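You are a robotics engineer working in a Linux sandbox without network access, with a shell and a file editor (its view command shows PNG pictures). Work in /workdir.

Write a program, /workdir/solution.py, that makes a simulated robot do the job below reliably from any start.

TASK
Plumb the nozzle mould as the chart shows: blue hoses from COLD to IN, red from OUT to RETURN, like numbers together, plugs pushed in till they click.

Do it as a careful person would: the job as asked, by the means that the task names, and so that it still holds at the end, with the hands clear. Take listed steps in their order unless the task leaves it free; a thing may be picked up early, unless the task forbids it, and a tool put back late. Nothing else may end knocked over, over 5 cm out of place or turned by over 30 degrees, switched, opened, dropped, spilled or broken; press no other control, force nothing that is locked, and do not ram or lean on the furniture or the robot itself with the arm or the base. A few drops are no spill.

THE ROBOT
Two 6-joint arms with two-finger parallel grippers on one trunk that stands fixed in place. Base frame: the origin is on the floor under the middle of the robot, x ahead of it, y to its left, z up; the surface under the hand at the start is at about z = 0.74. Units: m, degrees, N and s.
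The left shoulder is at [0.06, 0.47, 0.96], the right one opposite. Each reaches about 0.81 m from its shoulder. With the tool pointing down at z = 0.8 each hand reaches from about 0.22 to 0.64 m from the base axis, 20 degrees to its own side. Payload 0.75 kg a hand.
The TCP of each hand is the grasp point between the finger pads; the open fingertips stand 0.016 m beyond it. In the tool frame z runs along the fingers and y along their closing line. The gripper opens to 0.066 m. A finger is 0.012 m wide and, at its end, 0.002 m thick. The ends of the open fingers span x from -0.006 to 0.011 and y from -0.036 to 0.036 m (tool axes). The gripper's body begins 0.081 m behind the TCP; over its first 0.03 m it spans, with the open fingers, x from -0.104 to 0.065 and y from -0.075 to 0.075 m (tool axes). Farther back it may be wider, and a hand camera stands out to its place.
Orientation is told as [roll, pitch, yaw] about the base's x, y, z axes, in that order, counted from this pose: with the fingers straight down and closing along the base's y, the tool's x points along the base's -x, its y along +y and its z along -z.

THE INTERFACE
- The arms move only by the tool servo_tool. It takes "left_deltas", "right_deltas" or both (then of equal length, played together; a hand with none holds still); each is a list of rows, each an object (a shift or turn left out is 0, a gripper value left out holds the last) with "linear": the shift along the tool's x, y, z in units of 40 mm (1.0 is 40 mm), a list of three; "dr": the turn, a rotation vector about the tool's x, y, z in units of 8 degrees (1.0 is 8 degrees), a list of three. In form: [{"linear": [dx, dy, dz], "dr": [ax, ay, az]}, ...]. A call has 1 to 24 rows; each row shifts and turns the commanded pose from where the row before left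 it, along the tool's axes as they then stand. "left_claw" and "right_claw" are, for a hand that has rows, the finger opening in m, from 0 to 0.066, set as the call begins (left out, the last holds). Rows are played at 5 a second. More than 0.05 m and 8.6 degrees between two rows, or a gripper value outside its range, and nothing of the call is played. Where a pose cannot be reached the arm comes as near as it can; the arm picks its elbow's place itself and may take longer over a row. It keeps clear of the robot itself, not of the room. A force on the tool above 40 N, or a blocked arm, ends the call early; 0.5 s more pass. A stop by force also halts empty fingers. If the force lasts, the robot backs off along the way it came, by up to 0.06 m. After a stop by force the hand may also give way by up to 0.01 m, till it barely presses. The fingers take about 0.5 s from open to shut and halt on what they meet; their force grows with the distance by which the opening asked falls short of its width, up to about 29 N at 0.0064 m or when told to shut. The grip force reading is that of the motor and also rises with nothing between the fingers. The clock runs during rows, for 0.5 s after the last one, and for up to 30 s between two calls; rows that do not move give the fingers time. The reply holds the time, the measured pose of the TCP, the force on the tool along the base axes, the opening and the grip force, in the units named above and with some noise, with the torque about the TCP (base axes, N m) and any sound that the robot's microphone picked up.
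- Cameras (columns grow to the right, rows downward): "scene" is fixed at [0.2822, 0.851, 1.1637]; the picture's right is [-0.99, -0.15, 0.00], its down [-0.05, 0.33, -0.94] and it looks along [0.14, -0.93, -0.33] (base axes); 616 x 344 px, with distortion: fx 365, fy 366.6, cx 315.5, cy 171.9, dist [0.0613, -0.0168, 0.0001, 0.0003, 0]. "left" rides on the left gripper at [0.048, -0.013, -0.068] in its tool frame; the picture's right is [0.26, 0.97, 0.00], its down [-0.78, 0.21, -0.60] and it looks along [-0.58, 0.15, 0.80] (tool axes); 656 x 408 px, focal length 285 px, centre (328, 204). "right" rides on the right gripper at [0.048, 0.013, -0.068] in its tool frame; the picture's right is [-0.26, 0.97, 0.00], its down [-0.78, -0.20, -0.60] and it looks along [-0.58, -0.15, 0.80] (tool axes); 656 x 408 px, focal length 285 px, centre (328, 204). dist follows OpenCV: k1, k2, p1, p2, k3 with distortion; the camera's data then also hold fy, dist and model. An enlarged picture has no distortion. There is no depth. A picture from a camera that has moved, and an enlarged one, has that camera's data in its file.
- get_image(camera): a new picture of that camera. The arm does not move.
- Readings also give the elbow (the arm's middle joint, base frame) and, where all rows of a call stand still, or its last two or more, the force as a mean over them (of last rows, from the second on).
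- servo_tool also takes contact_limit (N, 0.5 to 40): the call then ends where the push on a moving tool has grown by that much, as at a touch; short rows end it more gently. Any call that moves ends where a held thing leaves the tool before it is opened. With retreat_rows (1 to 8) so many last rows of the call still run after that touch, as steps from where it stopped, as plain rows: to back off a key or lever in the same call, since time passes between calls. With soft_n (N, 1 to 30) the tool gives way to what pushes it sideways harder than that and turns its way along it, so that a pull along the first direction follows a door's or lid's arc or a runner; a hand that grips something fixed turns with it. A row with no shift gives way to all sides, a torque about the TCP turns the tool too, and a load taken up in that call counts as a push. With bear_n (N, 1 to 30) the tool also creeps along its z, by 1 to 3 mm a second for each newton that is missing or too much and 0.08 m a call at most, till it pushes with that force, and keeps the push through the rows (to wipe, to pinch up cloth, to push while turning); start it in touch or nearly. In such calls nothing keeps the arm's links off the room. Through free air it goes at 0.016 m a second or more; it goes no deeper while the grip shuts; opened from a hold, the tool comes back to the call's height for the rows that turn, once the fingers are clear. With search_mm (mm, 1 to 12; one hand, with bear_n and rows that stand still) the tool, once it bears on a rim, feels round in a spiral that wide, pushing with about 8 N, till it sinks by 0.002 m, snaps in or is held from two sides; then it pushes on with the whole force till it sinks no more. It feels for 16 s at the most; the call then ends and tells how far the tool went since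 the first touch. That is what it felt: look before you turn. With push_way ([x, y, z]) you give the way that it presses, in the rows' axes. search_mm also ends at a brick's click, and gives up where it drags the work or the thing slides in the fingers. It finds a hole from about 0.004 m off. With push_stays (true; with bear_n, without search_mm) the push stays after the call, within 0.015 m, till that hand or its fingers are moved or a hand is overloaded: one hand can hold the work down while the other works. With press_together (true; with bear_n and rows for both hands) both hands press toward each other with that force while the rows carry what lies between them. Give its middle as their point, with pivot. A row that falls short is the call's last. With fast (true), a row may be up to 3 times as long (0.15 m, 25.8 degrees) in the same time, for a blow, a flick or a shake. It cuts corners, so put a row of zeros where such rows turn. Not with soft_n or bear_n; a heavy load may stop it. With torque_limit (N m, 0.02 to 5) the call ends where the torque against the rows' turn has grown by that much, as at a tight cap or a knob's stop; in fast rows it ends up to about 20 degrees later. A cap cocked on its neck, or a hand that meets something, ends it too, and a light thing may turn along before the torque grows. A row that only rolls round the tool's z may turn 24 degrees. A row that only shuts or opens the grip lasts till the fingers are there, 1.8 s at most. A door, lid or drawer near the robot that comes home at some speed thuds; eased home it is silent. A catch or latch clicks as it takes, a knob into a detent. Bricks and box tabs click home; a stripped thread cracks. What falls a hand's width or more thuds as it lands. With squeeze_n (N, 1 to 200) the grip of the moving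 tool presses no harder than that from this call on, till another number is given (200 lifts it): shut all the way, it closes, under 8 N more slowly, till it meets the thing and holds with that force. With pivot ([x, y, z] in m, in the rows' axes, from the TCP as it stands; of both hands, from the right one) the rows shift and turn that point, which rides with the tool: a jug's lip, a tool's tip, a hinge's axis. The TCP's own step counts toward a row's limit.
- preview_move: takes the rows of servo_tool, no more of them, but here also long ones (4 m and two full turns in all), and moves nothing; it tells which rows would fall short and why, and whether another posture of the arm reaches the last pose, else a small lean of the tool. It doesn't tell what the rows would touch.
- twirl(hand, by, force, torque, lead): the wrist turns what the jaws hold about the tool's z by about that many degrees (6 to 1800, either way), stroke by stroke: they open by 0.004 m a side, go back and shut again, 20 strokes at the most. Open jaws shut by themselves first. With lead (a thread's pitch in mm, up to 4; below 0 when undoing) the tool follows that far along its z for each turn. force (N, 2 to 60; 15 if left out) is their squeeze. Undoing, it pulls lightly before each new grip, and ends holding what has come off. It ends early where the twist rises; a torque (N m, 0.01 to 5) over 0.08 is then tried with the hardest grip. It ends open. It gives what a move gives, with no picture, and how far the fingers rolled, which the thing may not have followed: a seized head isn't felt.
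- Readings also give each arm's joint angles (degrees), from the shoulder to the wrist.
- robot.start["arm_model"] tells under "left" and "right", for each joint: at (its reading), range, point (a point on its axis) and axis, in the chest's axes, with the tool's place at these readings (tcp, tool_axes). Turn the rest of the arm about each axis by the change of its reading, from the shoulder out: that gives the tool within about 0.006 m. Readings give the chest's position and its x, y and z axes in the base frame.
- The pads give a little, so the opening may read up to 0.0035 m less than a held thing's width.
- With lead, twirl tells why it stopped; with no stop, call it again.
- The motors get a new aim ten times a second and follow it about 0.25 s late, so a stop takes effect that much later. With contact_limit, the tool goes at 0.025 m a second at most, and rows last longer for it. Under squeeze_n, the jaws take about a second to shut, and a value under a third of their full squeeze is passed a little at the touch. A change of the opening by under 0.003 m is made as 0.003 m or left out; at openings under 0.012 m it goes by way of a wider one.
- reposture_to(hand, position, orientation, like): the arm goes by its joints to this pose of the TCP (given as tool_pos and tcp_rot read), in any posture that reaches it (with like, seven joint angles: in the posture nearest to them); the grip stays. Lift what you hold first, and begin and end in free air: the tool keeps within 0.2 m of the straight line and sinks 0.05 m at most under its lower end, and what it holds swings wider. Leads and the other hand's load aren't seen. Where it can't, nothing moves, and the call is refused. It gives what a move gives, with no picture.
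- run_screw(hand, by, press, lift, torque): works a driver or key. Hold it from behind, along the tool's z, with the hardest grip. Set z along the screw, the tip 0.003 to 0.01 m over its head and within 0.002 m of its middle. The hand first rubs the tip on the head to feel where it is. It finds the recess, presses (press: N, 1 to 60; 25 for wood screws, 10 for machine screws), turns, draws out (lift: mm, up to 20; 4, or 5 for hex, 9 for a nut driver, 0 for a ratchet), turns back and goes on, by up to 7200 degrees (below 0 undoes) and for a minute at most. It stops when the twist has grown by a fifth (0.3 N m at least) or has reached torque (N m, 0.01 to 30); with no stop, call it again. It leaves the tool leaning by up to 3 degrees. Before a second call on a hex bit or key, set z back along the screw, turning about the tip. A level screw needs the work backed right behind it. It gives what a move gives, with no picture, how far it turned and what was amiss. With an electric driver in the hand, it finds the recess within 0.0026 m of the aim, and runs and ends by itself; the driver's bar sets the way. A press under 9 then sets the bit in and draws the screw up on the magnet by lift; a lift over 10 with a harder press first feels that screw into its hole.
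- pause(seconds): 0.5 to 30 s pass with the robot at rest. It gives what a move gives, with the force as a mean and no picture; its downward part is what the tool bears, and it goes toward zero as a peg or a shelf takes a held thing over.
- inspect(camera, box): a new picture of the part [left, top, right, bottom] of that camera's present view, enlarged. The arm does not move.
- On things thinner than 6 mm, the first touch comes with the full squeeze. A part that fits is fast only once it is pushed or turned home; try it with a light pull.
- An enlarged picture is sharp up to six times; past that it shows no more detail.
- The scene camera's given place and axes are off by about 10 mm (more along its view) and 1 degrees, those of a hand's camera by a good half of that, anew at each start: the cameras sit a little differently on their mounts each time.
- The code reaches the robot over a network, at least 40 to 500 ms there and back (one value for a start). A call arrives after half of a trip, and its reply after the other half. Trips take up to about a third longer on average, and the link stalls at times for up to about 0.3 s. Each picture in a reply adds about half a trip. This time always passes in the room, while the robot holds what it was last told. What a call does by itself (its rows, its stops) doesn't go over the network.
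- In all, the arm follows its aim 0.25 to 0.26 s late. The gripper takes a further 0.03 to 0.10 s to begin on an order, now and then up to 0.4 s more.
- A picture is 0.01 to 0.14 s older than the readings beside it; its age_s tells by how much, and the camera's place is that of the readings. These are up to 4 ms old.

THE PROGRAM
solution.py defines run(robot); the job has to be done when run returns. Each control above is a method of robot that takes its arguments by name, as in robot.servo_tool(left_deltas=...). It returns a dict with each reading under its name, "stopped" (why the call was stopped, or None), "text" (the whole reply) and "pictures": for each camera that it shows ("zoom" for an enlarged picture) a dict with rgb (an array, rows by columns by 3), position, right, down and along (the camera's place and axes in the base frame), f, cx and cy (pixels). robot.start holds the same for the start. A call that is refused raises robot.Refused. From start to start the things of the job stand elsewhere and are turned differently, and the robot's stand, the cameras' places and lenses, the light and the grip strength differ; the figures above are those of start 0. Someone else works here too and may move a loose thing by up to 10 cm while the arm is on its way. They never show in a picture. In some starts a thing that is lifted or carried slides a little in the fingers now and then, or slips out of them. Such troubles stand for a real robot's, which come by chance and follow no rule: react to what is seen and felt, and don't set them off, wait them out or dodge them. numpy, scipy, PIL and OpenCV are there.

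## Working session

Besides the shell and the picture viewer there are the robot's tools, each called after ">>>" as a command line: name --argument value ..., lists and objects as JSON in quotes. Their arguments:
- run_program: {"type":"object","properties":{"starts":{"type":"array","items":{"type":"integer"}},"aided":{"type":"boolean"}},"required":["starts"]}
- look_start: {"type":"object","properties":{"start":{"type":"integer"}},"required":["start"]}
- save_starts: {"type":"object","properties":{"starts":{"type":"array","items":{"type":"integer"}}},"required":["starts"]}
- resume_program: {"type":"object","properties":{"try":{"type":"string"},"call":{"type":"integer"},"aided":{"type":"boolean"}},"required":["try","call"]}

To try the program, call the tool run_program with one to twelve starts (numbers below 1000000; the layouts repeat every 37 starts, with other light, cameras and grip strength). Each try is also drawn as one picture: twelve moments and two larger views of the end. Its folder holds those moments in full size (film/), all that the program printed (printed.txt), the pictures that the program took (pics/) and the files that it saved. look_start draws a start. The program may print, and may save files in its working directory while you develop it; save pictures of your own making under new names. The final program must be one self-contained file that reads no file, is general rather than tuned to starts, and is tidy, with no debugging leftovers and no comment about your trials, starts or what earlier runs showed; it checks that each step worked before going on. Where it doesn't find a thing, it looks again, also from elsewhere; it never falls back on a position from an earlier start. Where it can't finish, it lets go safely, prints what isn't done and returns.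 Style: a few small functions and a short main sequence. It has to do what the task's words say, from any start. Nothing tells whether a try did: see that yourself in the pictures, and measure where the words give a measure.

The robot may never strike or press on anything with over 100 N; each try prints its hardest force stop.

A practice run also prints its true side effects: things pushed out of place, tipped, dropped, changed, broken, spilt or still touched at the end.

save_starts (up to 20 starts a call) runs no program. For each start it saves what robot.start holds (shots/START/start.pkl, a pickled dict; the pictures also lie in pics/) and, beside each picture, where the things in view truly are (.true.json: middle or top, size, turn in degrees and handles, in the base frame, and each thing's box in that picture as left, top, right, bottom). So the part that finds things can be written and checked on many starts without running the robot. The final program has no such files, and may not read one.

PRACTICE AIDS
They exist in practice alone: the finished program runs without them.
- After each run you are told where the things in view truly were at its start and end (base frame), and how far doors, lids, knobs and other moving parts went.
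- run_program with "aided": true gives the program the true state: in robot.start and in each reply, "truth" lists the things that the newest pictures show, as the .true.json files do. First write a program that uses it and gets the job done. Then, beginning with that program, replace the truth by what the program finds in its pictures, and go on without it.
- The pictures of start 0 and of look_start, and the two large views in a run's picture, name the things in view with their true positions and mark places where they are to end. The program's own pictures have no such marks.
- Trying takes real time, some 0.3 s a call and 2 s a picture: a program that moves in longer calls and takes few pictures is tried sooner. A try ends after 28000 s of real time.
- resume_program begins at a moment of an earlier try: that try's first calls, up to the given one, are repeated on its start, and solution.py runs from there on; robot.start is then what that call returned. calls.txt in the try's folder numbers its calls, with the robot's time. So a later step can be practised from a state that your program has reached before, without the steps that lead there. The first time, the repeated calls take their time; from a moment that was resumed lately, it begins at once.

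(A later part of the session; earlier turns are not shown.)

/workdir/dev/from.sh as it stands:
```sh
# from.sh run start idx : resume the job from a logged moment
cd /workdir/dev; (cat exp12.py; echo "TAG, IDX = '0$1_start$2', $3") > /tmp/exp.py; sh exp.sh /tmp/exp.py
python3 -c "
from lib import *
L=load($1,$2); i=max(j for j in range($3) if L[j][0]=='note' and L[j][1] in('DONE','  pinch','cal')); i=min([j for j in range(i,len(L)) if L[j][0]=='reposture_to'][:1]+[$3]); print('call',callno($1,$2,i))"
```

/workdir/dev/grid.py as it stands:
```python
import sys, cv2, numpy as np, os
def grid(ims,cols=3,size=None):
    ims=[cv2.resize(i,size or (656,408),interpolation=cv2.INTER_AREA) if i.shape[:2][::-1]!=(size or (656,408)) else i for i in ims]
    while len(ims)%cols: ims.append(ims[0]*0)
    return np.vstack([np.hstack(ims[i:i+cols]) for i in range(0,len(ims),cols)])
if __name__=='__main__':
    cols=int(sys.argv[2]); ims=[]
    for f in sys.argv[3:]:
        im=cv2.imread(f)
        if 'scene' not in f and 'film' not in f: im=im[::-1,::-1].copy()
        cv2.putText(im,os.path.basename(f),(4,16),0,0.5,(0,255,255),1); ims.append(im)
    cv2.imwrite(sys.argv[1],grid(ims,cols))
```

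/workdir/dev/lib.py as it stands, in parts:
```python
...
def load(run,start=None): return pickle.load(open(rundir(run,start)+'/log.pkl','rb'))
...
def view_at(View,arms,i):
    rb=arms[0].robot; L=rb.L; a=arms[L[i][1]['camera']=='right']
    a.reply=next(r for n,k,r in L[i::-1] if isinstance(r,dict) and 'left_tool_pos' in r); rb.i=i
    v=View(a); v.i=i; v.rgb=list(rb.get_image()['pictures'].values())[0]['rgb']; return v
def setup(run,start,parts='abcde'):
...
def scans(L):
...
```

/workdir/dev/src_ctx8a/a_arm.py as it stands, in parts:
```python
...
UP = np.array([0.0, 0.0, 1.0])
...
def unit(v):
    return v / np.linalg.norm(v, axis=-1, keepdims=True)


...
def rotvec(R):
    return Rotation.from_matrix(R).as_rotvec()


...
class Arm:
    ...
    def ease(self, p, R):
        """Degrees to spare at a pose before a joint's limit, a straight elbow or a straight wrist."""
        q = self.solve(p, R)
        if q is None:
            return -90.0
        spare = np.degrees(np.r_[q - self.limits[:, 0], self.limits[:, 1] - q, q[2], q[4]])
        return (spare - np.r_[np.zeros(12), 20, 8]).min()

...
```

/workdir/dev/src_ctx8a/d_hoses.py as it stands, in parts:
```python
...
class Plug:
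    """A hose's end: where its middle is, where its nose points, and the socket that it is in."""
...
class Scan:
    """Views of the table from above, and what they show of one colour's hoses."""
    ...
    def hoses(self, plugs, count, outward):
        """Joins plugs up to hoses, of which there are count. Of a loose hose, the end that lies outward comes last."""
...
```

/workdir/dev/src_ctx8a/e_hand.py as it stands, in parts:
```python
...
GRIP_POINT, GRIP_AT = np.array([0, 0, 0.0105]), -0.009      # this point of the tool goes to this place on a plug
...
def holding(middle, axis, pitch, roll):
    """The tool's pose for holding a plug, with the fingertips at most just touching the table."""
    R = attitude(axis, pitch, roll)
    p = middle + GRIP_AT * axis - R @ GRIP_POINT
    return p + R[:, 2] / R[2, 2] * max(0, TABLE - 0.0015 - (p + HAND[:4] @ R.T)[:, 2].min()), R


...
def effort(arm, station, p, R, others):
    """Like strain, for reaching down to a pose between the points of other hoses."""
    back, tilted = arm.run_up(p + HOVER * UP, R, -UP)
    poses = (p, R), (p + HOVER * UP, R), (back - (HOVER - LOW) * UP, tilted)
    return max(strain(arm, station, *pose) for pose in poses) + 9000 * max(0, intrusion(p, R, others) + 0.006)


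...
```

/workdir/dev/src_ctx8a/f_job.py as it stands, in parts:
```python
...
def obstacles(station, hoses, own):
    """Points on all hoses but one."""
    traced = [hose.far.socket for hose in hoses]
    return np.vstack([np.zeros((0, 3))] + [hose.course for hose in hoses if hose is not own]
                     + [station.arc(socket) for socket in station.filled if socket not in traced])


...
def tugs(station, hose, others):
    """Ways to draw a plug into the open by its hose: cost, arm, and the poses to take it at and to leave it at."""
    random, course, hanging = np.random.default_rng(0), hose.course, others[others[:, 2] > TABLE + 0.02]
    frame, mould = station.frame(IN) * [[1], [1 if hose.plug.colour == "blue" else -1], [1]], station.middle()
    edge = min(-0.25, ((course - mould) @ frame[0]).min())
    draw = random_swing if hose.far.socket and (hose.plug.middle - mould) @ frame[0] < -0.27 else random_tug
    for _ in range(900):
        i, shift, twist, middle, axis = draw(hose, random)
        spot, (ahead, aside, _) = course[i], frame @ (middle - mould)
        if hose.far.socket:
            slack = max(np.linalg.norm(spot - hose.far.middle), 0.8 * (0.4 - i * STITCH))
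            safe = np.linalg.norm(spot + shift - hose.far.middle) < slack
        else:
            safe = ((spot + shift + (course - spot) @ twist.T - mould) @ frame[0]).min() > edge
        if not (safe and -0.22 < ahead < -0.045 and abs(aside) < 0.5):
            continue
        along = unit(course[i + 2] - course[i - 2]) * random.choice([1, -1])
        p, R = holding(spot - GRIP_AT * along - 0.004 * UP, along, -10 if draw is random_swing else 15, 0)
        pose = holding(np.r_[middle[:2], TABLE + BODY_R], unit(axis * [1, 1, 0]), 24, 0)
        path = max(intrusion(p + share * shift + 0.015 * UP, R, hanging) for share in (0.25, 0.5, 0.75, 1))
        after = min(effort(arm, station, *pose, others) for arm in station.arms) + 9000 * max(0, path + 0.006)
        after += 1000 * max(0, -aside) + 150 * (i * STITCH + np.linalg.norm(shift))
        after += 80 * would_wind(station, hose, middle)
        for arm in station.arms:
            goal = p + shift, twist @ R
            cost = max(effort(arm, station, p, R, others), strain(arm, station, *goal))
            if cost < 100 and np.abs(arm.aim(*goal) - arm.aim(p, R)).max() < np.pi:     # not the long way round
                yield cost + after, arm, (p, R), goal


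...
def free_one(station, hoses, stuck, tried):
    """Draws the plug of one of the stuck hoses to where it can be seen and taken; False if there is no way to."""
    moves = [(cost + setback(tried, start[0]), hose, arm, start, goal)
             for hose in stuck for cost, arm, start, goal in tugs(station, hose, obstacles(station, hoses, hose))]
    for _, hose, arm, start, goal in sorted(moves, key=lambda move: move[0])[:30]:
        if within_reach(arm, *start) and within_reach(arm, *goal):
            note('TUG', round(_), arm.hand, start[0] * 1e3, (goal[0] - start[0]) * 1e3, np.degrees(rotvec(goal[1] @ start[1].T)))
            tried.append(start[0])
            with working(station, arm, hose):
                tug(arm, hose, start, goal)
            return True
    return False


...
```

>>> run_program --starts '[76,81,83,84,88,95,107,110]'

```text
start 76: the program ran to its end; ended at 1124 s after 569 calls; force stops 0; side effects: none; picture: runs/044_start76/film.png
truly, at the start (base frame, m): blue hose middle [0.286, 0.193, 0.745]; blue hose plug middle [0.383, 0.354, 0.748], turned -60.0 degrees; blue hose plug middle [0.318, 0.009, 0.748], turned -142.0 degrees; blue hose middle [0.467, 0.258, 0.75]; blue hose plug middle [0.586, 0.402, 0.748], turned -68.0 degrees; blue hose plug middle [0.47, 0.071, 0.748], turned -150.0 degrees; blue hose middle [0.41, 0.12, 0.745]; blue hose plug middle [0.452, 0.303, 0.748], turned -41.0 degrees; blue hose plug middle [0.499, -0.045, 0.748], turned -123.0 degrees; red hose middle [0.38, -0.354, 0.748]; red hose plug middle [0.491, -0.212, 0.748], turned -70.0 degrees; red hose plug middle [0.42, -0.527, 0.748], turned -133.0 degrees; red hose middle [0.393, -0.293, 0.752]; red hose plug middle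 [0.366, -0.105, 0.748], turned -19.0 degrees; red hose plug middle [0.529, -0.428, 0.748], turned -110.0 degrees; red hose middle [0.391, -0.317, 0.745]
truly, at the end (base frame, m): blue hose middle [0.453, 0.086, 0.784]; blue hose plug middle [0.545, 0.21, 0.79], turned -90.0 degrees; blue hose plug middle [0.545, -0.038, 0.79], turned -90.0 degrees; blue hose middle [0.453, 0.176, 0.778]; blue hose plug middle [0.545, 0.3, 0.79], turned -90.0 degrees; blue hose plug middle [0.545, 0.053, 0.79], turned -92.0 degrees; blue hose middle [0.453, 0.132, 0.78]; blue hose plug middle [0.545, 0.255, 0.79], turned -90.0 degrees; blue hose plug middle [0.545, 0.008, 0.79], turned -92.0 degrees; red hose middle [0.454, -0.288, 0.779]; red hose plug middle [0.545, -0.173, 0.79], turned -90.0 degrees; red hose plug middle [0.544, -0.42, 0.79], turned -91.0 degrees; red hose middle [0.457, -0.255, 0.777]; red hose plug middle [0.545, -0.127, 0.79], turned -90.0 degrees; red hose plug middle [0.545, -0.375, 0.79], turned -90.0 degrees; red hose middle [0.455, -0.213, 0.775]
calls 857 real 1089 cpu 177

start 81: the program ran to its end; ended at 1173 s after 626 calls; force stops 0; side effects: none; picture: runs/044_start81/film.png
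truly, at the start (base frame, m): blue hose middle [0.369, 0.215, 0.752]; blue hose plug middle [0.429, 0.392, 0.748], turned -47.0 degrees; blue hose plug middle [0.44, 0.042, 0.748], turned -129.0 degrees; blue hose middle [0.29, 0.08, 0.745]; blue hose plug middle [0.345, 0.259, 0.748], turned -46.0 degrees; blue hose plug middle [0.366, -0.092, 0.748], turned -128.0 degrees; blue hose middle [0.382, 0.128, 0.745]; blue hose plug middle [0.422, 0.312, 0.748], turned -41.0 degrees; blue hose plug middle [0.472, -0.036, 0.748], turned -123.0 degrees; red hose middle [0.235, -0.348, 0.745]; red hose plug middle [0.289, -0.169, 0.748], turned -45.0 degrees; red hose plug middle [0.312, -0.519, 0.748], turned -127.0 degrees; red hose middle [0.3, -0.341, 0.745]; red hose plug middle [0.36, -0.163, 0.748], turned -47.0 degrees; red hose plug middle [0.371, -0.514, 0.748], turned -129.0 degrees; red hose middle [0.395, -0.266, 0.745]
truly, at the end (base frame, m): blue hose middle [0.402, 0.127, 0.786]; blue hose plug middle [0.495, 0.25, 0.79], turned -90.0 degrees; blue hose plug middle [0.495, 0.003, 0.79], turned -91.0 degrees; blue hose middle [0.403, 0.036, 0.78]; blue hose plug middle [0.495, 0.16, 0.79], turned -90.0 degrees; blue hose plug middle [0.495, -0.087, 0.79], turned -90.0 degrees; blue hose middle [0.404, 0.081, 0.776]; blue hose plug middle [0.495, -0.043, 0.79], turned -90.0 degrees; red hose middle [0.403, -0.256, 0.783]; red hose plug middle [0.495, -0.133, 0.79], turned -90.0 degrees; red hose plug middle [0.495, -0.38, 0.79], turned -90.0 degrees; red hose middle [0.403, -0.301, 0.78]; red hose plug middle [0.495, -0.178, 0.79], turned -90.0 degrees; red hose plug middle [0.495, -0.425, 0.79], turned -90.0 degrees; red hose middle [0.404, -0.346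, 0.776]; red hose plug middle [0.495, -0.223, 0.79], turned -90.0 degrees
calls 920 real 1305 cpu 300

start 83: the program ran to its end; ended at 1439 s after 644 calls; force stops 0; side effects: none; picture: runs/044_start83/film.png
truly, at the start (base frame, m): blue hose middle [0.245, 0.004, 0.743]; blue hose plug middle [0.299, 0.18, 0.748], turned -45.0 degrees; blue hose plug middle [0.34, -0.145, 0.748], turned -111.0 degrees; blue hose middle [0.455, 0.15, 0.745]; blue hose plug middle [0.58, 0.29, 0.748], turned -70.0 degrees; blue hose plug middle [0.453, -0.038, 0.748], turned -152.0 degrees; blue hose middle [0.45, 0.055, 0.75]; blue hose plug middle [0.505, 0.235, 0.748], turned -46.0 degrees; blue hose plug middle [0.524, -0.115, 0.748], turned -128.0 degrees; red hose middle [0.466, -0.498, 0.745]; red hose plug middle [0.47, -0.31, 0.748], turned -30.0 degrees; red hose plug middle [0.585, -0.642, 0.748], turned -112.0 degrees; red hose middle [0.271, -0.277, 0.747]; red hose plug middle [0.313, -0.093, 0.748], turned -41.0 degrees; red hose plug middle [0.358, -0.444, 0.748], turned -125.0 degrees; red hose middle [0.339, -0.306, 0.745]
truly, at the end (base frame, m): blue hose middle [0.453, 0.031, 0.783]; blue hose plug middle [0.545, 0.155, 0.79], turned -90.0 degrees; blue hose plug middle [0.545, -0.093, 0.79], turned -90.0 degrees; blue hose middle [0.454, 0.077, 0.774]; blue hose plug middle [0.545, 0.2, 0.79], turned -90.0 degrees; blue hose plug middle [0.544, -0.047, 0.79], turned -92.0 degrees; blue hose middle [0.454, -0.016, 0.781]; blue hose plug middle [0.545, 0.11, 0.79], turned -90.0 degrees; blue hose plug middle [0.545, -0.138, 0.79], turned -90.0 degrees; red hose middle [0.453, -0.391, 0.782]; red hose plug middle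 [0.545, -0.273, 0.79], turned -90.0 degrees; red hose plug middle [0.545, -0.52, 0.79], turned -91.0 degrees; red hose middle [0.457, -0.349, 0.782]; red hose plug middle [0.545, -0.228, 0.79], turned -90.0 degrees; red hose plug middle [0.544, -0.475, 0.79], turned -90.0 degrees; red hose middle [0.454, -0.311, 0.777]
calls 950 real 1476 cpu 334

start 84: the program ran to its end; ended at 1597 s after 883 calls; force stops 0; side effects: none; picture: runs/044_start84/film.png
truly, at the start (base frame, m): blue hose middle [0.246, -0.027, 0.743]; blue hose plug middle [0.292, 0.155, 0.748], turned -43.0 degrees; blue hose plug middle [0.329, -0.194, 0.748], turned -125.0 degrees; blue hose middle [0.394, 0.118, 0.748]; blue hose plug middle [0.415, 0.296, 0.748], turned -40.0 degrees; blue hose plug middle [0.518, -0.014, 0.748], turned -105.0 degrees; blue hose middle [0.415, 0.052, 0.745]; blue hose plug middle [0.453, 0.235, 0.748], turned -39.0 degrees; blue hose plug middle [0.512, -0.104, 0.748], turned -116.0 degrees; red hose middle [0.364, -0.442, 0.747]; red hose plug middle [0.462, -0.281, 0.748], turned -59.0 degrees; red hose plug middle [0.396, -0.625, 0.748], turned -141.0 degrees; red hose middle [0.258, -0.33, 0.744]; red hose plug middle [0.288, -0.15, 0.758], turned -42.0 degrees; red hose plug middle [0.366, -0.476, 0.748], turned -112.0 degrees; red hose middle [0.403, -0.312, 0.745]
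truly, at the end (base frame, m): blue hose middle [0.453, 0.076, 0.782]; blue hose plug middle [0.545, 0.2, 0.79], turned -91.0 degrees; blue hose plug middle [0.545, -0.048, 0.79], turned -89.0 degrees; blue hose middle [0.453, -0.014, 0.778]; blue hose plug middle [0.545, 0.11, 0.79], turned -90.0 degrees; blue hose plug middle [0.545, -0.138, 0.79], turned -90.0 degrees; blue hose middle [0.455, 0.031, 0.774]; blue hose plug middle [0.545, 0.155, 0.79], turned -90.0 degrees; blue hose plug middle [0.545, -0.093, 0.79], turned -90.0 degrees; red hose middle [0.453, -0.396, 0.78]; red hose plug middle [0.545, -0.273, 0.79], turned -89.0 degrees; red hose plug middle [0.545, -0.52, 0.79], turned -90.0 degrees; red hose middle [0.453, -0.306, 0.784]; red hose plug middle [0.545, -0.182, 0.79], turned -90.0 degrees; red hose plug middle [0.545, -0.43, 0.79], turned -90.0 degrees; red hose middle [0.454, -0.351, 0.776]
calls 1210 real 1532 cpu 338

start 88: the program ran to its end; ended at 1325 s after 624 calls; force stops 0; side effects: none; picture: runs/044_start88/film.png
truly, at the start (base frame, m): blue hose middle [0.421, 0.171, 0.754]; blue hose plug middle [0.453, 0.355, 0.748], turned -38.0 degrees; blue hose plug middle [0.517, 0.009, 0.748], turned -120.0 degrees; blue hose middle [0.354, 0.113, 0.745]; blue hose plug middle [0.417, 0.29, 0.748], turned -48.0 degrees; blue hose plug middle [0.423, -0.061, 0.748], turned -130.0 degrees; blue hose middle [0.448, 0.12, 0.745]; blue hose plug middle [0.51, 0.297, 0.748], turned -48.0 degrees; blue hose plug middle [0.517, -0.054, 0.748], turned -130.0 degrees; red hose middle [0.448, -0.402, 0.745]; red hose plug middle [0.517, -0.229, 0.748], turned -50.0 degrees; red hose plug middle [0.515, -0.575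, 0.748], turned -129.0 degrees; red hose middle [0.37, -0.335, 0.745]; red hose plug middle [0.436, -0.159, 0.748], turned -49.0 degrees; red hose plug middle [0.436, -0.511, 0.748], turned -131.0 degrees; red hose middle [0.431, -0.318, 0.748]
truly, at the end (base frame, m): blue hose middle [0.453, 0.129, 0.785]; blue hose plug middle [0.545, 0.25, 0.79], turned -90.0 degrees; blue hose plug middle [0.545, 0.003, 0.79], turned -91.0 degrees; blue hose middle [0.453, 0.036, 0.785]; blue hose plug middle [0.545, 0.16, 0.79], turned -91.0 degrees; blue hose plug middle [0.545, -0.088, 0.79], turned -90.0 degrees; blue hose middle [0.454, 0.081, 0.777]; blue hose plug middle [0.545, 0.205, 0.79], turned -91.0 degrees; blue hose plug middle [0.545, -0.043, 0.79], turned -89.0 degrees; red hose middle [0.454, -0.347, 0.776]; red hose plug middle [0.545, -0.223, 0.79], turned -89.0 degrees; red hose plug middle [0.545, -0.47, 0.79], turned -90.0 degrees; red hose middle [0.453, -0.257, 0.782]; red hose plug middle [0.545, -0.133, 0.79], turned -89.0 degrees; red hose plug middle [0.545, -0.38, 0.79], turned -89.0 degrees; red hose middle [0.453, -0.301, 0.78]
calls 940 real 1273 cpu 230

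start 95: the program ran to its end; ended at 1102 s after 619 calls; force stops 0; side effects: none; picture: runs/044_start95/film.png
truly, at the start (base frame, m): blue hose middle [0.247, 0.044, 0.744]; blue hose plug middle [0.311, 0.221, 0.748], turned -48.0 degrees; blue hose plug middle [0.316, -0.13, 0.748], turned -130.0 degrees; blue hose middle [0.39, 0.147, 0.748]; blue hose plug middle [0.441, 0.315, 0.748], turned -54.0 degrees; blue hose plug middle [0.493, 0.0, 0.748], turned -113.0 degrees; blue hose middle [0.409, 0.011, 0.745]; blue hose plug middle [0.456, 0.19, 0.748], turned -44.0 degrees; blue hose plug middle [0.496, -0.155, 0.748], turned -125.0 degrees; red hose middle [0.396, -0.464, 0.748]; red hose plug middle [0.509, -0.313, 0.748], turned -64.0 degrees; red hose plug middle [0.408, -0.651, 0.748], turned -147.0 degrees; red hose middle [0.33, -0.392, 0.747]; red hose plug middle [0.405, -0.222, 0.748], turned -52.0 degrees; red hose plug middle [0.394, -0.564, 0.748], turned -128.0 degrees; red hose middle [0.41, -0.424, 0.745]
truly, at the end (base frame, m): blue hose middle [0.453, -0.013, 0.782]; blue hose plug middle [0.545, 0.11, 0.79], turned -90.0 degrees; blue hose plug middle [0.545, -0.137, 0.79], turned -91.0 degrees; blue hose middle [0.453, 0.076, 0.779]; blue hose plug middle [0.544, -0.047, 0.79], turned -91.0 degrees; blue hose middle [0.454, 0.031, 0.775]; blue hose plug middle [0.545, 0.155, 0.79], turned -90.0 degrees; blue hose plug middle [0.545, -0.093, 0.79], turned -90.0 degrees; red hose middle [0.453, -0.397, 0.776]; red hose plug middle [0.545, -0.273, 0.79], turned -89.0 degrees; red hose plug middle [0.545, -0.52, 0.79], turned -90.0 degrees; red hose middle [0.456, -0.3, 0.782]; red hose plug middle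 [0.544, -0.183, 0.79], turned -90.0 degrees; red hose plug middle [0.545, -0.43, 0.79], turned -90.0 degrees; red hose middle [0.454, -0.35, 0.772]; red hose plug middle [0.545, -0.228, 0.79], turned -90.0 degrees
calls 936 real 1127 cpu 206

start 107: the program ran to its end; ended at 1450 s after 654 calls; force stops 0; side effects: none; picture: runs/044_start107/film.png
truly, at the start (base frame, m): blue hose middle [0.346, 0.332, 0.748]; blue hose plug middle [0.433, 0.493, 0.748], turned -60.0 degrees; blue hose plug middle [0.401, 0.156, 0.748], turned -133.0 degrees; blue hose middle [0.216, 0.118, 0.745]; blue hose plug middle [0.292, 0.29, 0.748], turned -53.0 degrees; blue hose plug middle [0.271, -0.061, 0.748], turned -135.0 degrees; blue hose middle [0.365, 0.171, 0.745]; blue hose plug middle [0.401, 0.353, 0.748], turned -39.0 degrees; blue hose plug middle [0.465, 0.016, 0.748], turned -117.0 degrees; red hose middle [0.384, -0.332, 0.745]; red hose plug middle [0.397, -0.146, 0.748], turned -33.0 degrees; red hose plug middle [0.497, -0.482, 0.748], turned -116.0 degrees; red hose middle [0.348, -0.209, 0.749]; red hose plug middle [0.364, -0.027, 0.748], turned -36.0 degrees; red hose plug middle [0.468, -0.35, 0.748], turned -110.0 degrees; red hose middle [0.454, -0.335, 0.745]
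truly, at the end (base frame, m): blue hose middle [0.403, 0.226, 0.779]; blue hose plug middle [0.495, 0.35, 0.79], turned -90.0 degrees; blue hose plug middle [0.495, 0.103, 0.79], turned -90.0 degrees; blue hose middle [0.402, 0.137, 0.783]; blue hose plug middle [0.495, 0.26, 0.79], turned -90.0 degrees; blue hose plug middle [0.495, 0.013, 0.79], turned -91.0 degrees; blue hose middle [0.404, 0.181, 0.775]; blue hose plug middle [0.495, 0.305, 0.79], turned -90.0 degrees; blue hose plug middle [0.495, 0.058, 0.79], turned -90.0 degrees; red hose middle [0.403, -0.201, 0.778]; red hose plug middle [0.495, -0.078, 0.79], turned -90.0 degrees; red hose plug middle [0.494, -0.325, 0.79], turned -91.0 degrees; red hose middle [0.403, -0.156, 0.783]; red hose plug middle [0.495, -0.033, 0.79], turned -90.0 degrees; red hose plug middle [0.495, -0.28, 0.79], turned -90.0 degrees; red hose middle [0.404, -0.246, 0.775]
calls 950 real 1369 cpu 315

start 110: the program ran to its end; ended at 1000 s after 560 calls; force stops 0; side effects: none; picture: runs/044_start110/film.png
truly, at the start (base frame, m): blue hose middle [0.444, 0.216, 0.745]; blue hose plug middle [0.501, 0.395, 0.748], turned -48.0 degrees; blue hose plug middle [0.508, 0.044, 0.748], turned -130.0 degrees; blue hose middle [0.329, 0.146, 0.745]; blue hose plug middle [0.392, 0.32, 0.748], turned -51.0 degrees; blue hose plug middle [0.399, -0.031, 0.748], turned -133.0 degrees; blue hose middle [0.295, 0.097, 0.748]; blue hose plug middle [0.413, 0.239, 0.748], turned -70.0 degrees; blue hose plug middle [0.313, -0.085, 0.748], turned -143.0 degrees; red hose middle [0.304, -0.275, 0.745]; red hose plug middle [0.38, -0.103, 0.748], turned -52.0 degrees; red hose plug middle [0.36, -0.454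, 0.748], turned -134.0 degrees; red hose middle [0.409, -0.236, 0.745]; red hose plug middle [0.434, -0.052, 0.748], turned -39.0 degrees; red hose plug middle [0.513, -0.393, 0.748], turned -119.0 degrees; red hose middle [0.421, -0.228, 0.748]
truly, at the end (base frame, m): blue hose middle [0.458, 0.174, 0.777]; blue hose plug middle [0.545, 0.3, 0.79], turned -90.0 degrees; blue hose plug middle [0.545, 0.053, 0.79], turned -91.0 degrees; blue hose middle [0.453, 0.086, 0.782]; blue hose plug middle [0.545, 0.21, 0.79], turned -90.0 degrees; blue hose plug middle [0.545, -0.037, 0.79], turned -90.0 degrees; blue hose middle [0.453, 0.131, 0.779]; blue hose plug middle [0.545, 0.255, 0.79], turned -90.0 degrees; blue hose plug middle [0.545, 0.008, 0.79], turned -91.0 degrees; red hose middle [0.452, -0.207, 0.782]; red hose plug middle [0.545, -0.083, 0.79], turned -89.0 degrees; red hose plug middle [0.544, -0.33, 0.79], turned -90.0 degrees; red hose middle [0.453, -0.294, 0.778]; red hose plug middle [0.545, -0.172, 0.79], turned -90.0 degrees; red hose plug middle [0.544, -0.42, 0.79], turned -92.0 degrees; red hose middle [0.455, -0.252, 0.775]
calls 843 real 1064 cpu 194
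```

```bash
cd /workdir/dev; python3 sumr.py 44; cat > ends.py <<'E'
"final scan-like views of a run: the end pictures"
from lib import *
run=int(sys.argv[1]); ims=[]
for d in sorted(glob.glob(f'/workdir/runs/{run:03d}_start*'),key=lambda d:int(d.split('start')[-1])):
    if len(sys.argv)>2 and d.split('start')[-1] not in sys.argv[2:]: continue
    print(d,sorted(glob.glob(d+'/film/*'))[-3:],cv2.imread(d+'/film.png').shape); break
E
python3 ends.py 44
```

```text
76 : 10 20 22 21 11 12 02 01 00 30 31 32
81 : <69 b5 m67> 22 <170 b5 m65> 12 11 10 21 20 01 02 00 30 32 31
83 : <69 b5 m69> 22 <176 b5 m68> 21 <275 b5 m69> 12 10 11 20 02 00 01 31 30 32
84 : 22 11 21 12 10 20 [807 01 e0 f  None3] 02 01 00 31 30 32'
88 : 21 22 [241 20 e1 f26  home] 11 [378 12 e0 f  None3] 10 [480 12 e0 f  None3] 12 01 00 02 30 31 32
95 : 11 12 21 22 20 10 02 01 00 [696 31 e2 f24 R home] 32 {861 TUG 236} p5.9 30
107 : <86 r5 m64> 10 <175 r5 m64> 11 <263 r5 m65> 12 <366 r5 m65> 21 <437 r5 m32> 22 20 02 01 00 30 31 {877 TUG 95} p6.0 32
110 : 22 21 10 20 11 12 02 00 01 30 32 31
/workdir/runs/044_start76 ['/workdir/runs/044_start76/film/09_820s.png', '/workdir/runs/044_start76/film/10_970s.png', '/workdir/runs/044_start76/film/11_1124s.png'] (1000, 1280, 3)
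```

```bash
cd /workdir; awk '$1>=378 && $1<=410' runs/044_start88/notes.txt | grep -v plugs| cut -c1-170; echo; awk '$1>=480 && $1<=510' runs/044_start88/notes.txt | grep -v plugs | cut -c1-170; echo; awk '$1>=807 && $1<=840' runs/044_start84/notes.txt | grep -v plugs | cut -c1-170;  grep "MOVE\|DONE" runs/044_start84/notes.txt | cut -c1-100
```

```text
378 MOVE 10 [ 0.421 -0.068  0.748] (1, 2) right 25 0 0
383 hover 1.0 [ 1.2  2.  -0.8] [421.8 -65.5 747. ]
385   glide [-0.4 -1.  -1.3] [-0.2 -0.4 -0.2 -0.5 -0.   0.4]
387   glide [0.6 0.2 0.2] [-0.2 -0.5 -0.1 -0.4 -0.1  0.3]
389   down [ 0.5 -1.3  2.8]
392   grip 14.6 33.5 [-6.  -0.7 17.4]
396 look 0.94 [-1.1  0.4 -3.5] [ -5.5   0.6 -23.3]
397 socket 0.89 [ 0.4  0.4 -0.4]
398 strain 0 217
400 DONE None

480 MOVE 53 [ 0.426 -0.072  0.748] (1, 2) right 25 0 0
485 hover 1.0 [ 1.2  1.7 -0.6] [427.1 -70.6 747.3]
487   glide [ 0.1  0.1 -1.4] [-0.2 -0.4 -0.1 -0.2 -0.  -0.1]
489   down [-0.3 -1.9  3. ]
492   grip 14.6 32.8 [-6.3  1.4 17.4]
496 look 0.95 [-0.   0.5 -1.9] [ -5.2   1.5 -19.2]
497 socket 1.0 [ 0.2  0.3 -0.4]
498 strain 7 181
500 DONE None

807 MOVE 5 [0.442 0.213 0.748] (0, 1) left 25 0 0
811 hover 0.93 [-0.2  0.3 -0.1] [441.7 212.9 748.2]
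813   glide [-0.  -0.3 -0.6] [ 0.2 -0.3 -0.1 -0.3 -0.  -0. ]
815   down [-0.3 -0.7  1.3]
818   grip 14.6 33.3 [-8.2  0.1 15.8]
822 look 0.94 [-2.4 -0.2 -2.9] [ -5.3  -1.  -21.1]
823 socket 0.89 [-0.2  0.3  0.1]
824 strain 18 122
826 DONE None
90 MOVE 10 [ 0.461 -0.28   0.748] (2, 2) right 20 0 0
130 DONE home
163 MOVE 10 [ 0.512 -0.103  0.748] (1, 1) right 25 0 0
210 DONE home
243 MOVE 4 [ 0.44  -0.125  0.748] (2, 1) right 20 0 0
282 DONE home
315 MOVE 20 [ 0.526 -0.023  0.748] (1, 2) right 30 7 0
358 DONE home
398 MOVE 87 [ 0.329 -0.194  0.748] (1, 0) right 25 0 12
443 DONE home
745 MOVE 28 [ 0.273 -0.139  0.748] (2, 0) right 20 14 0
788 DONE home
807 MOVE 5 [0.442 0.213 0.748] (0, 1) left 25 0 0
826 DONE None
844 MOVE 1 [0.378 0.153 0.748] (0, 2) left 25 0 0
887 DONE home
905 MOVE 50 [0.444 0.216 0.748] (0, 1) left 25 0 0
948 DONE home
966 MOVE 4 [0.268 0.187 0.748] (0, 0) left 25 7 0
1007 DONE home
1026 MOVE 29 [ 0.498 -0.472  0.747] (3, 1) right 20 0 0
1069 DONE home
1087 MOVE 36 [ 0.389 -0.434  0.748] (3, 0) right 20 -7 0
1124 DONE home
1142 MOVE 4 [ 0.391 -0.565  0.748] (3, 2) right 20 0 0
1205 DONE home
```

```bash
cd /workdir; awk '$1>=443 && $1<=760' runs/044_start84/notes.txt | cut -c1-330; cd dev; python3 -c "
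from lib import *
import collections
L=load(44,84)
print(''.join({'note':'n','preview_move':'p','servo_tool':'s','inspect':'i'}.get(n,'?') for n,k,r in L[443:746]))
print(collections.Counter(r['text'][:260] for n,k,r in L[443:746] if n=='preview_move' and 'text' in r).most_common(4))
"
```

```text
443 DONE home
458 scan red 6 [(93, [(0, 3), (1, 2), (4, 5)]), (356, [(0, 0), (1, 2), (3, 3), (4, 5)])]
459 plugs [(array([ 0.5, -0.3,  0.8]), array([1., 0., 0.]), (2, 2)), (array([ 0.5, -0.2,  0.8]), array([1., 0., 0.]), (2, 1)), (array([ 0.5, -0.5,  0.7]), array([ 0.9, -0.5,  0. ]), None), (array([ 0.4, -0.6,  0.7]), array([ 0.4, -0.9,  0.1]), None), (array([ 0.3, -0.1,  0.7]), array([0.6, 0.8, 0. ]), None), (array([ 0.4, -0.4, 
483 scan red 6 [(87, [(0, 3), (1, 2), (4, 5)]), (352, [(0, 3), (1, 1), (2, 2), (4, 5)])]
484 plugs [(array([ 0.5, -0.3,  0.8]), array([1., 0., 0.]), (2, 2)), (array([ 0.5, -0.2,  0.8]), array([1., 0., 0.]), (2, 1)), (array([ 0.5, -0.5,  0.7]), array([ 0.9, -0.5,  0. ]), None), (array([ 0.4, -0.6,  0.7]), array([ 0.4, -0.9,  0.1]), None), (array([ 0.3, -0.1,  0.7]), array([0.6, 0.8, 0. ]), None), (array([ 0.4, -0.4, 
508 scan red 6 [(93, [(0, 4), (1, 2), (3, 5)]), (355, [(0, 4), (1, 1), (2, 2), (3, 5)])]
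509 plugs [(array([ 0.5, -0.3,  0.8]), array([1., 0., 0.]), (2, 2)), (array([ 0.5, -0.2,  0.8]), array([1., 0., 0.]), (2, 1)), (array([ 0.5, -0.5,  0.7]), array([ 0.9, -0.5,  0. ]), None), (array([ 0.3, -0.1,  0.7]), array([0.6, 0.8, 0. ]), None), (array([ 0.4, -0.6,  0.7]), array([ 0.4, -0.9,  0.1]), None), (array([ 0.4, -0.4, 
533 scan red 6 [(95, [(0, 4), (1, 2), (3, 5)]), (357, [(0, 0), (1, 2), (3, 5), (4, 4)])]
534 plugs [(array([ 0.5, -0.3,  0.8]), array([1., 0., 0.]), (2, 2)), (array([ 0.5, -0.2,  0.8]), array([1., 0., 0.]), (2, 1)), (array([ 0.5, -0.5,  0.7]), array([ 0.9, -0.5,  0. ]), None), (array([ 0.3, -0.1,  0.7]), array([0.6, 0.8, 0. ]), None), (array([ 0.4, -0.6,  0.7]), array([ 0.4, -0.9,  0.1]), None), (array([ 0.4, -0.4, 
558 scan red 6 [(92, [(0, 4), (1, 2), (3, 5)]), (354, [(0, 4), (1, 1), (2, 2), (3, 5)])]
559 plugs [(array([ 0.5, -0.3,  0.8]), array([1., 0., 0.]), (2, 2)), (array([ 0.5, -0.2,  0.8]), array([1., 0., 0.]), (2, 1)), (array([ 0.5, -0.5,  0.7]), array([ 0.9, -0.5,  0. ]), None), (array([ 0.3, -0.1,  0.7]), array([0.6, 0.8, 0. ]), None), (array([ 0.4, -0.6,  0.7]), array([ 0.4, -0.9,  0. ]), None), (array([ 0.4, -0.4, 
583 scan red 6 [(89, [(0, 3), (1, 2), (4, 5)]), (354, [(0, 0), (1, 2), (3, 3), (4, 5)])]
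584 plugs [(array([ 0.5, -0.3,  0.8]), array([1., 0., 0.]), (2, 2)), (array([ 0.5, -0.2,  0.8]), array([1., 0., 0.]), (2, 1)), (array([ 0.5, -0.5,  0.7]), array([ 0.9, -0.5,  0. ]), None), (array([ 0.4, -0.6,  0.7]), array([ 0.4, -0.9,  0.1]), None), (array([ 0.3, -0.1,  0.7]), array([0.6, 0.8, 0. ]), None), (array([ 0.4, -0.4, 
608 scan red 6 [(92, [(0, 4), (1, 2), (3, 5)]), (355, [(0, 4), (1, 1), (2, 2), (3, 5)])]
609 plugs [(array([ 0.5, -0.3,  0.8]), array([1., 0., 0.]), (2, 2)), (array([ 0.5, -0.2,  0.8]), array([1., 0., 0.]), (2, 1)), (array([ 0.5, -0.5,  0.7]), array([ 0.9, -0.5,  0. ]), None), (array([ 0.3, -0.1,  0.7]), array([0.6, 0.8, 0. ]), None), (array([ 0.4, -0.6,  0.7]), array([ 0.4, -0.9,  0. ]), None), (array([ 0.4, -0.4, 
633 scan red 6 [(89, [(0, 3), (1, 2), (4, 5)]), (353, [(0, 3), (1, 1), (2, 2), (4, 5)])]
634 plugs [(array([ 0.5, -0.3,  0.8]), array([1., 0., 0.]), (2, 2)), (array([ 0.5, -0.2,  0.8]), array([1., 0., 0.]), (2, 1)), (array([ 0.5, -0.5,  0.7]), array([ 0.9, -0.5,  0. ]), None), (array([ 0.4, -0.6,  0.7]), array([ 0.4, -0.9,  0. ]), None), (array([ 0.3, -0.1,  0.7]), array([0.6, 0.8, 0. ]), None), (array([ 0.4, -0.4, 
658 scan red 6 [(94, [(0, 4), (1, 2), (3, 5)]), (356, [(0, 0), (1, 2), (3, 5), (4, 4)])]
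659 plugs [(array([ 0.5, -0.3,  0.8]), array([1., 0., 0.]), (2, 2)), (array([ 0.5, -0.2,  0.8]), array([1., 0., 0.]), (2, 1)), (array([ 0.5, -0.5,  0.7]), array([ 0.9, -0.5,  0. ]), None), (array([ 0.3, -0.1,  0.7]), array([0.6, 0.8, 0. ]), None), (array([ 0.4, -0.6,  0.7]), array([ 0.4, -0.9,  0.1]), None), (array([ 0.4, -0.4, 
683 scan red 6 [(93, [(0, 3), (1, 2), (4, 5)]), (355, [(0, 3), (1, 1), (2, 2), (4, 5)])]
684 plugs [(array([ 0.5, -0.3,  0.8]), array([1., 0., 0.]), (2, 2)), (array([ 0.5, -0.2,  0.8]), array([1., 0., 0.]), (2, 1)), (array([ 0.5, -0.5,  0.7]), array([ 0.9, -0.5,  0. ]), None), (array([ 0.4, -0.6,  0.7]), array([ 0.4, -0.9,  0. ]), None), (array([ 0.3, -0.1,  0.7]), array([0.6, 0.8, 0. ]), None), (array([ 0.4, -0.4, 
708 scan red 6 [(93, [(0, 4), (1, 2), (3, 5)]), (355, [(0, 0), (1, 2), (3, 5), (4, 4)])]
709 plugs [(array([ 0.5, -0.3,  0.8]), array([1., 0., 0.]), (2, 2)), (array([ 0.5, -0.2,  0.8]), array([1., 0., 0.]), (2, 1)), (array([ 0.5, -0.5,  0.7]), array([ 0.9, -0.5,  0. ]), None), (array([ 0.3, -0.1,  0.7]), array([0.6, 0.8, 0. ]), None), (array([ 0.4, -0.6,  0.7]), array([ 0.4, -0.9,  0.1]), None), (array([ 0.4, -0.4, 
733 scan red 6 [(93, [(0, 4), (1, 2), (3, 5)]), (356, [(0, 0), (1, 2), (3, 5), (4, 4)])]
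734 plugs [(array([ 0.5, -0.3,  0.8]), array([1., 0., 0.]), (2, 2)), (array([ 0.5, -0.2,  0.8]), array([1., 0., 0.]), (2, 1)), (array([ 0.5, -0.5,  0.7]), array([ 0.9, -0.5,  0. ]), None), (array([ 0.3, -0.1,  0.7]), array([0.6, 0.8, 0. ]), None), (array([ 0.4, -0.6,  0.7]), array([ 0.4, -0.9,  0.1]), None), (array([ 0.4, -0.4, 
745 MOVE 28 [ 0.273 -0.139  0.748] (2, 0) right 20 14 0
749 hover 0.96 [-0.6  0.9 -0.3] [ 272.8 -138.6  747.4]
751   glide [ 0.1 -0.  -1.7] [-0.1 -0.2  0.  -0.5 -0.2  0.6]
753   glide [ 0.3 -0.5 -0.7] [-0.1 -0.3 -0.  -1.1 -0.1  1.2]
755   down [ 0.5 -1.5  2.1]
758   grip 14.6 33.1 [-8.4  1.1 19. ]
nss?ssisisisisinnppppppppppppssisisisisinnppppppppppppssisisisisinnppppppppppppssisisisisinnppppppppppppssisisisisinnppppppppppppssisisisisinnppppppppppppssisisisisinnppppppppppppssisisisisinnppppppppppppssisisisisinnppppppppppppssisisisisinnppppppppppppssisisisisinnppppppppppppssisisisisinnppppppppppn
[("right hand would fall short: row 11, 12, 13, 14, 15 (row 11: the arm would meet the robot's body; short by 0.011 m and 0.0 degrees; no clear posture reaches the last pose from here; it does with the tool turned by [-7.0, 28.0, 9.0] degrees about the base axes)", 10), ("right hand would fall short: row 24 (row 24: the arm would meet the robot's body; short by 0.003 m and 0.0 degrees; no clear posture reaches the last pose from here; it does with the tool turned by [-12.0, 9.0, 4.0] degrees about the base axes)", 10), ("right hand would fall short: row 14 (row 14: the arm would meet the robot's body; short by 0.01 m and 1.0 degrees; no clear posture reaches the last pose from here; it does with the tool turned by [-12.0, 9.0, 4.0] degrees about the base axes)", 10), ("right hand would fall short: row 11, 12, 13, 14 (row 11: the arm would meet the robot's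 body; short by 0.022 m and 1.0 degrees; no clear posture reaches the last pose from here)", 9)]
```

```bash
cd /workdir/dev; python3 t20.py 44 84 0,1,2 458 2>&1 | grep -v "plugs\|scan"; python3 -c "
from lib import *
L=load(44,84)
for i in list(range(460,472))+list(range(735,745)): print(i,len(L[i][1].get('right_deltas',[])),L[i][2].get('text','')[:150])
"
```

```text
     [ 273. -140.  748.]  (2, 0) burial 0 doubt 0 under False intr -137 (23, 'right', (35, -7, 0))
   times 9.8 0.3 0.0
460 15 right hand would fall short: row 12, 13, 14, 15 (row 12: the arm would meet the robot's body; short by 0.025 m and 1.0 degrees; no clear posture reach
461 14 right hand would fall short: row 11, 12, 13, 14 (row 11: the arm would meet the robot's body; short by 0.015 m and 1.0 degrees; no clear posture reach
462 24 right hand would fall short: row 18, 19, 20, 21, 22, 23, 24 (row 18: the arm would meet the robot's body; short by 0.005 m and 0.0 degrees; no clear p
463 13 right hand would fall short: row 10, 11, 12, 13 (row 10: the arm would meet the robot's body; short by 0.018 m and 0.0 degrees; no clear posture reach
464 22 right hand would fall short: row 18, 19, 20, 21, 22 (row 18: the arm would meet the robot's body; short by 0.006 m and 0.0 degrees; no clear posture r
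465 14 right hand would fall short: row 11, 12, 13, 14 (row 11: the arm would meet the robot's body; short by 0.018 m and 0.0 degrees; no clear posture reach
466 14 right hand would fall short: row 10, 11, 12, 13, 14 (row 10: the arm would meet the robot's body; short by 0.008 m and 0.0 degrees; no clear posture r
467 24 right hand would fall short: row 21, 22, 23, 24 (row 21: the arm would meet the robot's body; short by 0.014 m and 1.0 degrees; no clear posture reach
468 13 right hand would fall short: row 12, 13 (row 12: the arm would meet the robot's body; short by 0.009 m and 1.0 degrees; no clear posture reaches the l
469 15 right hand would fall short: row 15 (row 15: the arm would meet the robot's body; short by 0.011 m and 1.0 degrees; no clear posture reaches the last 
470 13 right hand would fall short: row 13 (row 13: the arm would meet the robot's body; short by 0.006 m and 0.0 degrees; no clear posture reaches the last 
471 15 right hand would fall short: row 14, 15 (row 14: the arm would meet the robot's body; short by 0.006 m and 1.0 degrees; no clear posture reaches the l
735 15 right hand would fall short: row 11, 12, 13, 14, 15 (row 11: the arm would meet the robot's body; short by 0.006 m and 0.0 degrees; no clear posture r
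736 22 right hand would fall short: row 19, 20, 21, 22 (row 19: the arm would meet the robot's body; short by 0.005 m and 0.0 degrees; no clear posture reach
737 23 right hand would fall short: row 18, 19, 20, 21, 22, 23 (row 18: the arm would meet the robot's body; short by 0.007 m and 0.0 degrees; no clear postu
738 13 right hand would fall short: row 10, 11, 12, 13 (row 10: the arm would meet the robot's body; short by 0.015 m and 0.0 degrees; no clear posture reach
739 21 right hand would fall short: row 18, 19, 20, 21 (row 18: the arm would meet the robot's body; short by 0.007 m and 0.0 degrees; no clear posture reach
740 14 right hand would fall short: row 11, 12, 13, 14 (row 11: the arm would meet the robot's body; short by 0.021 m and 1.0 degrees; no clear posture reach
741 15 right hand would fall short: row 11, 12, 13, 14, 15 (row 11: the arm would meet the robot's body; short by 0.011 m and 0.0 degrees; no clear posture r
742 13 right hand would fall short: row 11, 12, 13 (row 11: the arm would meet the robot's body; short by 0.018 m and 1.0 degrees; no clear posture reaches t
743 14 right hand would fall short: row 13, 14 (row 13: the arm would meet the robot's body; short by 0.009 m and 1.0 degrees; no clear posture reaches the l
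744 24 every row is in reach
```

View /workdir/view/a.png

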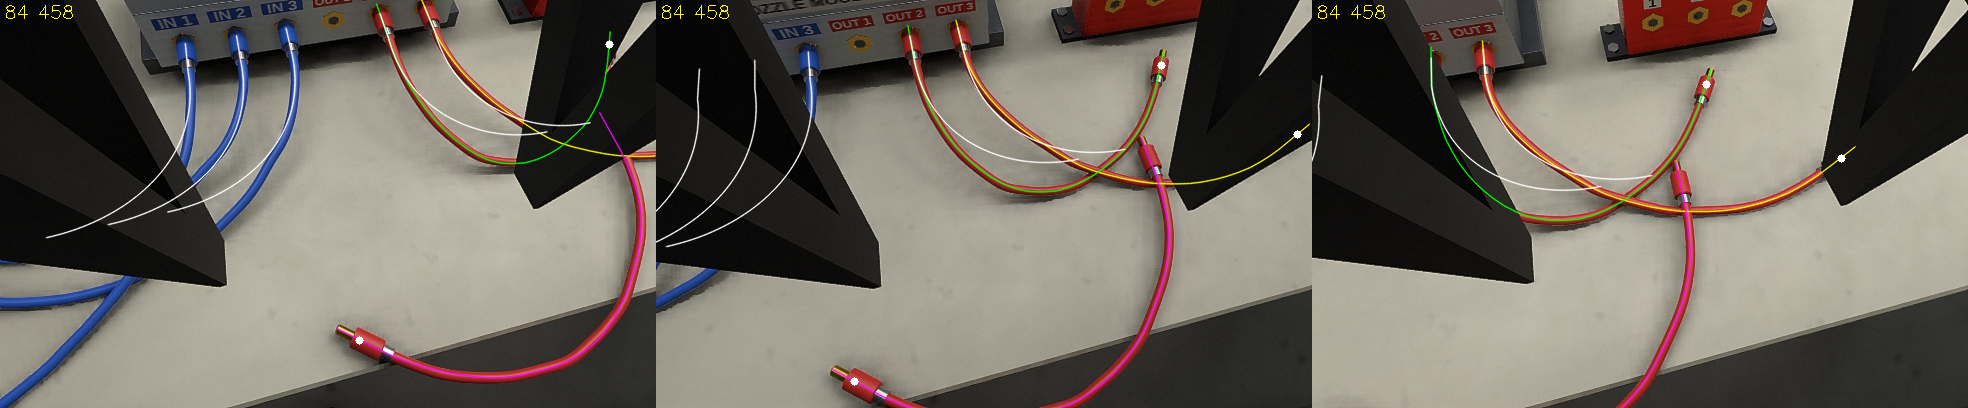

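```bash
cd /workdir/dev; cat > q.py <<'E'
from lib import *
run,start=44,84; ns,L,arms,st=setup(run,start,'abcdef'); globals().update(ns)
st.filled={s:True for s in [(1,0),(1,1),(1,2),(2,1),(2,2)]}
i,idx=min(scans(L),key=lambda s:abs(s[0]-458)); V=[view_at(View,arms,j) for j in idx]; sc=Scan(V,'red',st)
P=[Plug('red',m,a,s) for m,a,s in L[i+1][2][0]]
H=list(sc.hoses(P,3,np.array([0,-1,0]))); h=[h for h in H if not h.far.socket][0]; o=obstacles(st,H,h)
print((h.course[::8]*1e3).round().tolist())
tg=sorted(tugs(st,h,o),key=lambda t:t[0]); print(len(tg))
for c,a,s,g in tg[:6]: print('    tug',len(tg),round(c),a.hand,(s[0]*1e3).round(),((g[0]-s[0])*1e3).round(),np.degrees(rotvec(g[1]@s[1].T)).round(),round(a.ease(*s)),round(a.ease(*g)))
for i in (15,20,25,35,50,65,79):
  for sg in (1,-1):
    along=sg*unit(h.course[i+2]-h.course[i-2])
    print(i,sg,[[round(effort(a,st,*holding(h.course[i]-GRIP_AT*along-0.004*UP,along,pitch,0),o)) for pitch in (15,0,-10)] for a in arms])
E
python3 q.py
```

```text
[[285.0, -125.0, 748.0], [265.0, -150.0, 747.0], [247.0, -176.0, 746.0], [232.0, -204.0, 744.0], [222.0, -234.0, 743.0], [218.0, -266.0, 744.0], [220.0, -298.0, 745.0], [231.0, -328.0, 745.0], [248.0, -354.0, 744.0], [271.0, -377.0, 746.0], [296.0, -396.0, 748.0], [325.0, -410.0, 750.0], [357.0, -416.0, 750.0], [388.0, -419.0, 748.0], [420.0, -421.0, 746.0]]
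0
15 1 [[510, 510, 510], [168, 167, 167]]
15 -1 [[510, 510, 510], [152, 0, 0]]
20 1 [[510, 510, 510], [154, 152, 35]]
20 -1 [[510, 510, 510], [159, 0, 0]]
25 1 [[510, 510, 510], [141, 30, 138]]
25 -1 [[510, 510, 510], [161, 2, 0]]
35 1 [[510, 510, 510], [9, 1, 24]]
35 -1 [[510, 510, 510], [139, 1, 0]]
50 1 [[510, 510, 510], [0, 7, 18]]
50 -1 [[510, 510, 510], [12, 7, 0]]
65 1 [[510, 510, 510], [3, 10, 5]]
65 -1 [[510, 510, 510], [1, 10, 7]]
79 1 [[510, 510, 510], [9, 11, 1]]
79 -1 [[510, 510, 510], [0, 12, 20]]
```

```bash
cd /workdir; python3 - <<'E'
f='src/f_job.py'; s=open(f).read()
s=s.replace("along, -10 if draw is random_swing else 15, 0)","along, random.choice([15, 15, 0, -10]), 0)")
s=s.replace("for _ in range(900):","for _ in range(1200):").replace("key=lambda move: move[0])[:30]:","key=lambda move: move[0])[:80]:")
open(f,'w').write(s)
E
cd dev; python3 q.py | head -9; cd ..; sh dev/from.sh 44 84 445
```

```text
[[285.0, -125.0, 748.0], [265.0, -150.0, 747.0], [247.0, -176.0, 746.0], [232.0, -204.0, 744.0], [222.0, -234.0, 743.0], [218.0, -266.0, 744.0], [220.0, -298.0, 745.0], [231.0, -328.0, 745.0], [248.0, -354.0, 744.0], [271.0, -377.0, 746.0], [296.0, -396.0, 748.0], [325.0, -410.0, 750.0], [357.0, -416.0, 750.0], [388.0, -419.0, 748.0], [420.0, -421.0, 746.0]]
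6
    tug 6 61 right [ 233. -201.  755.] [67. 23.  0.] [ -0.   0. -26.] 19 26
    tug 6 96 right [ 245. -178.  754.] [83. 36.  0.] [-0.  0. 30.] 36 32
    tug 6 118 right [ 234. -199.  754.] [93. 31.  0.] [ 0. -0.  4.] 33 35
    tug 6 169 right [ 247. -174.  754.] [ 79. -51.   0.] [ 0. -0. 10.] 36 37
    tug 6 185 right [ 249. -171.  754.] [54.  7.  0.] [  0.   0. -11.] 37 36
    tug 6 217 right [ 231. -207.  754.] [ 77. -31.   0.] [  0.  -0. -18.] 3 6
15 1 [[510, 510, 510], [168, 167, 167]]
call 319
```

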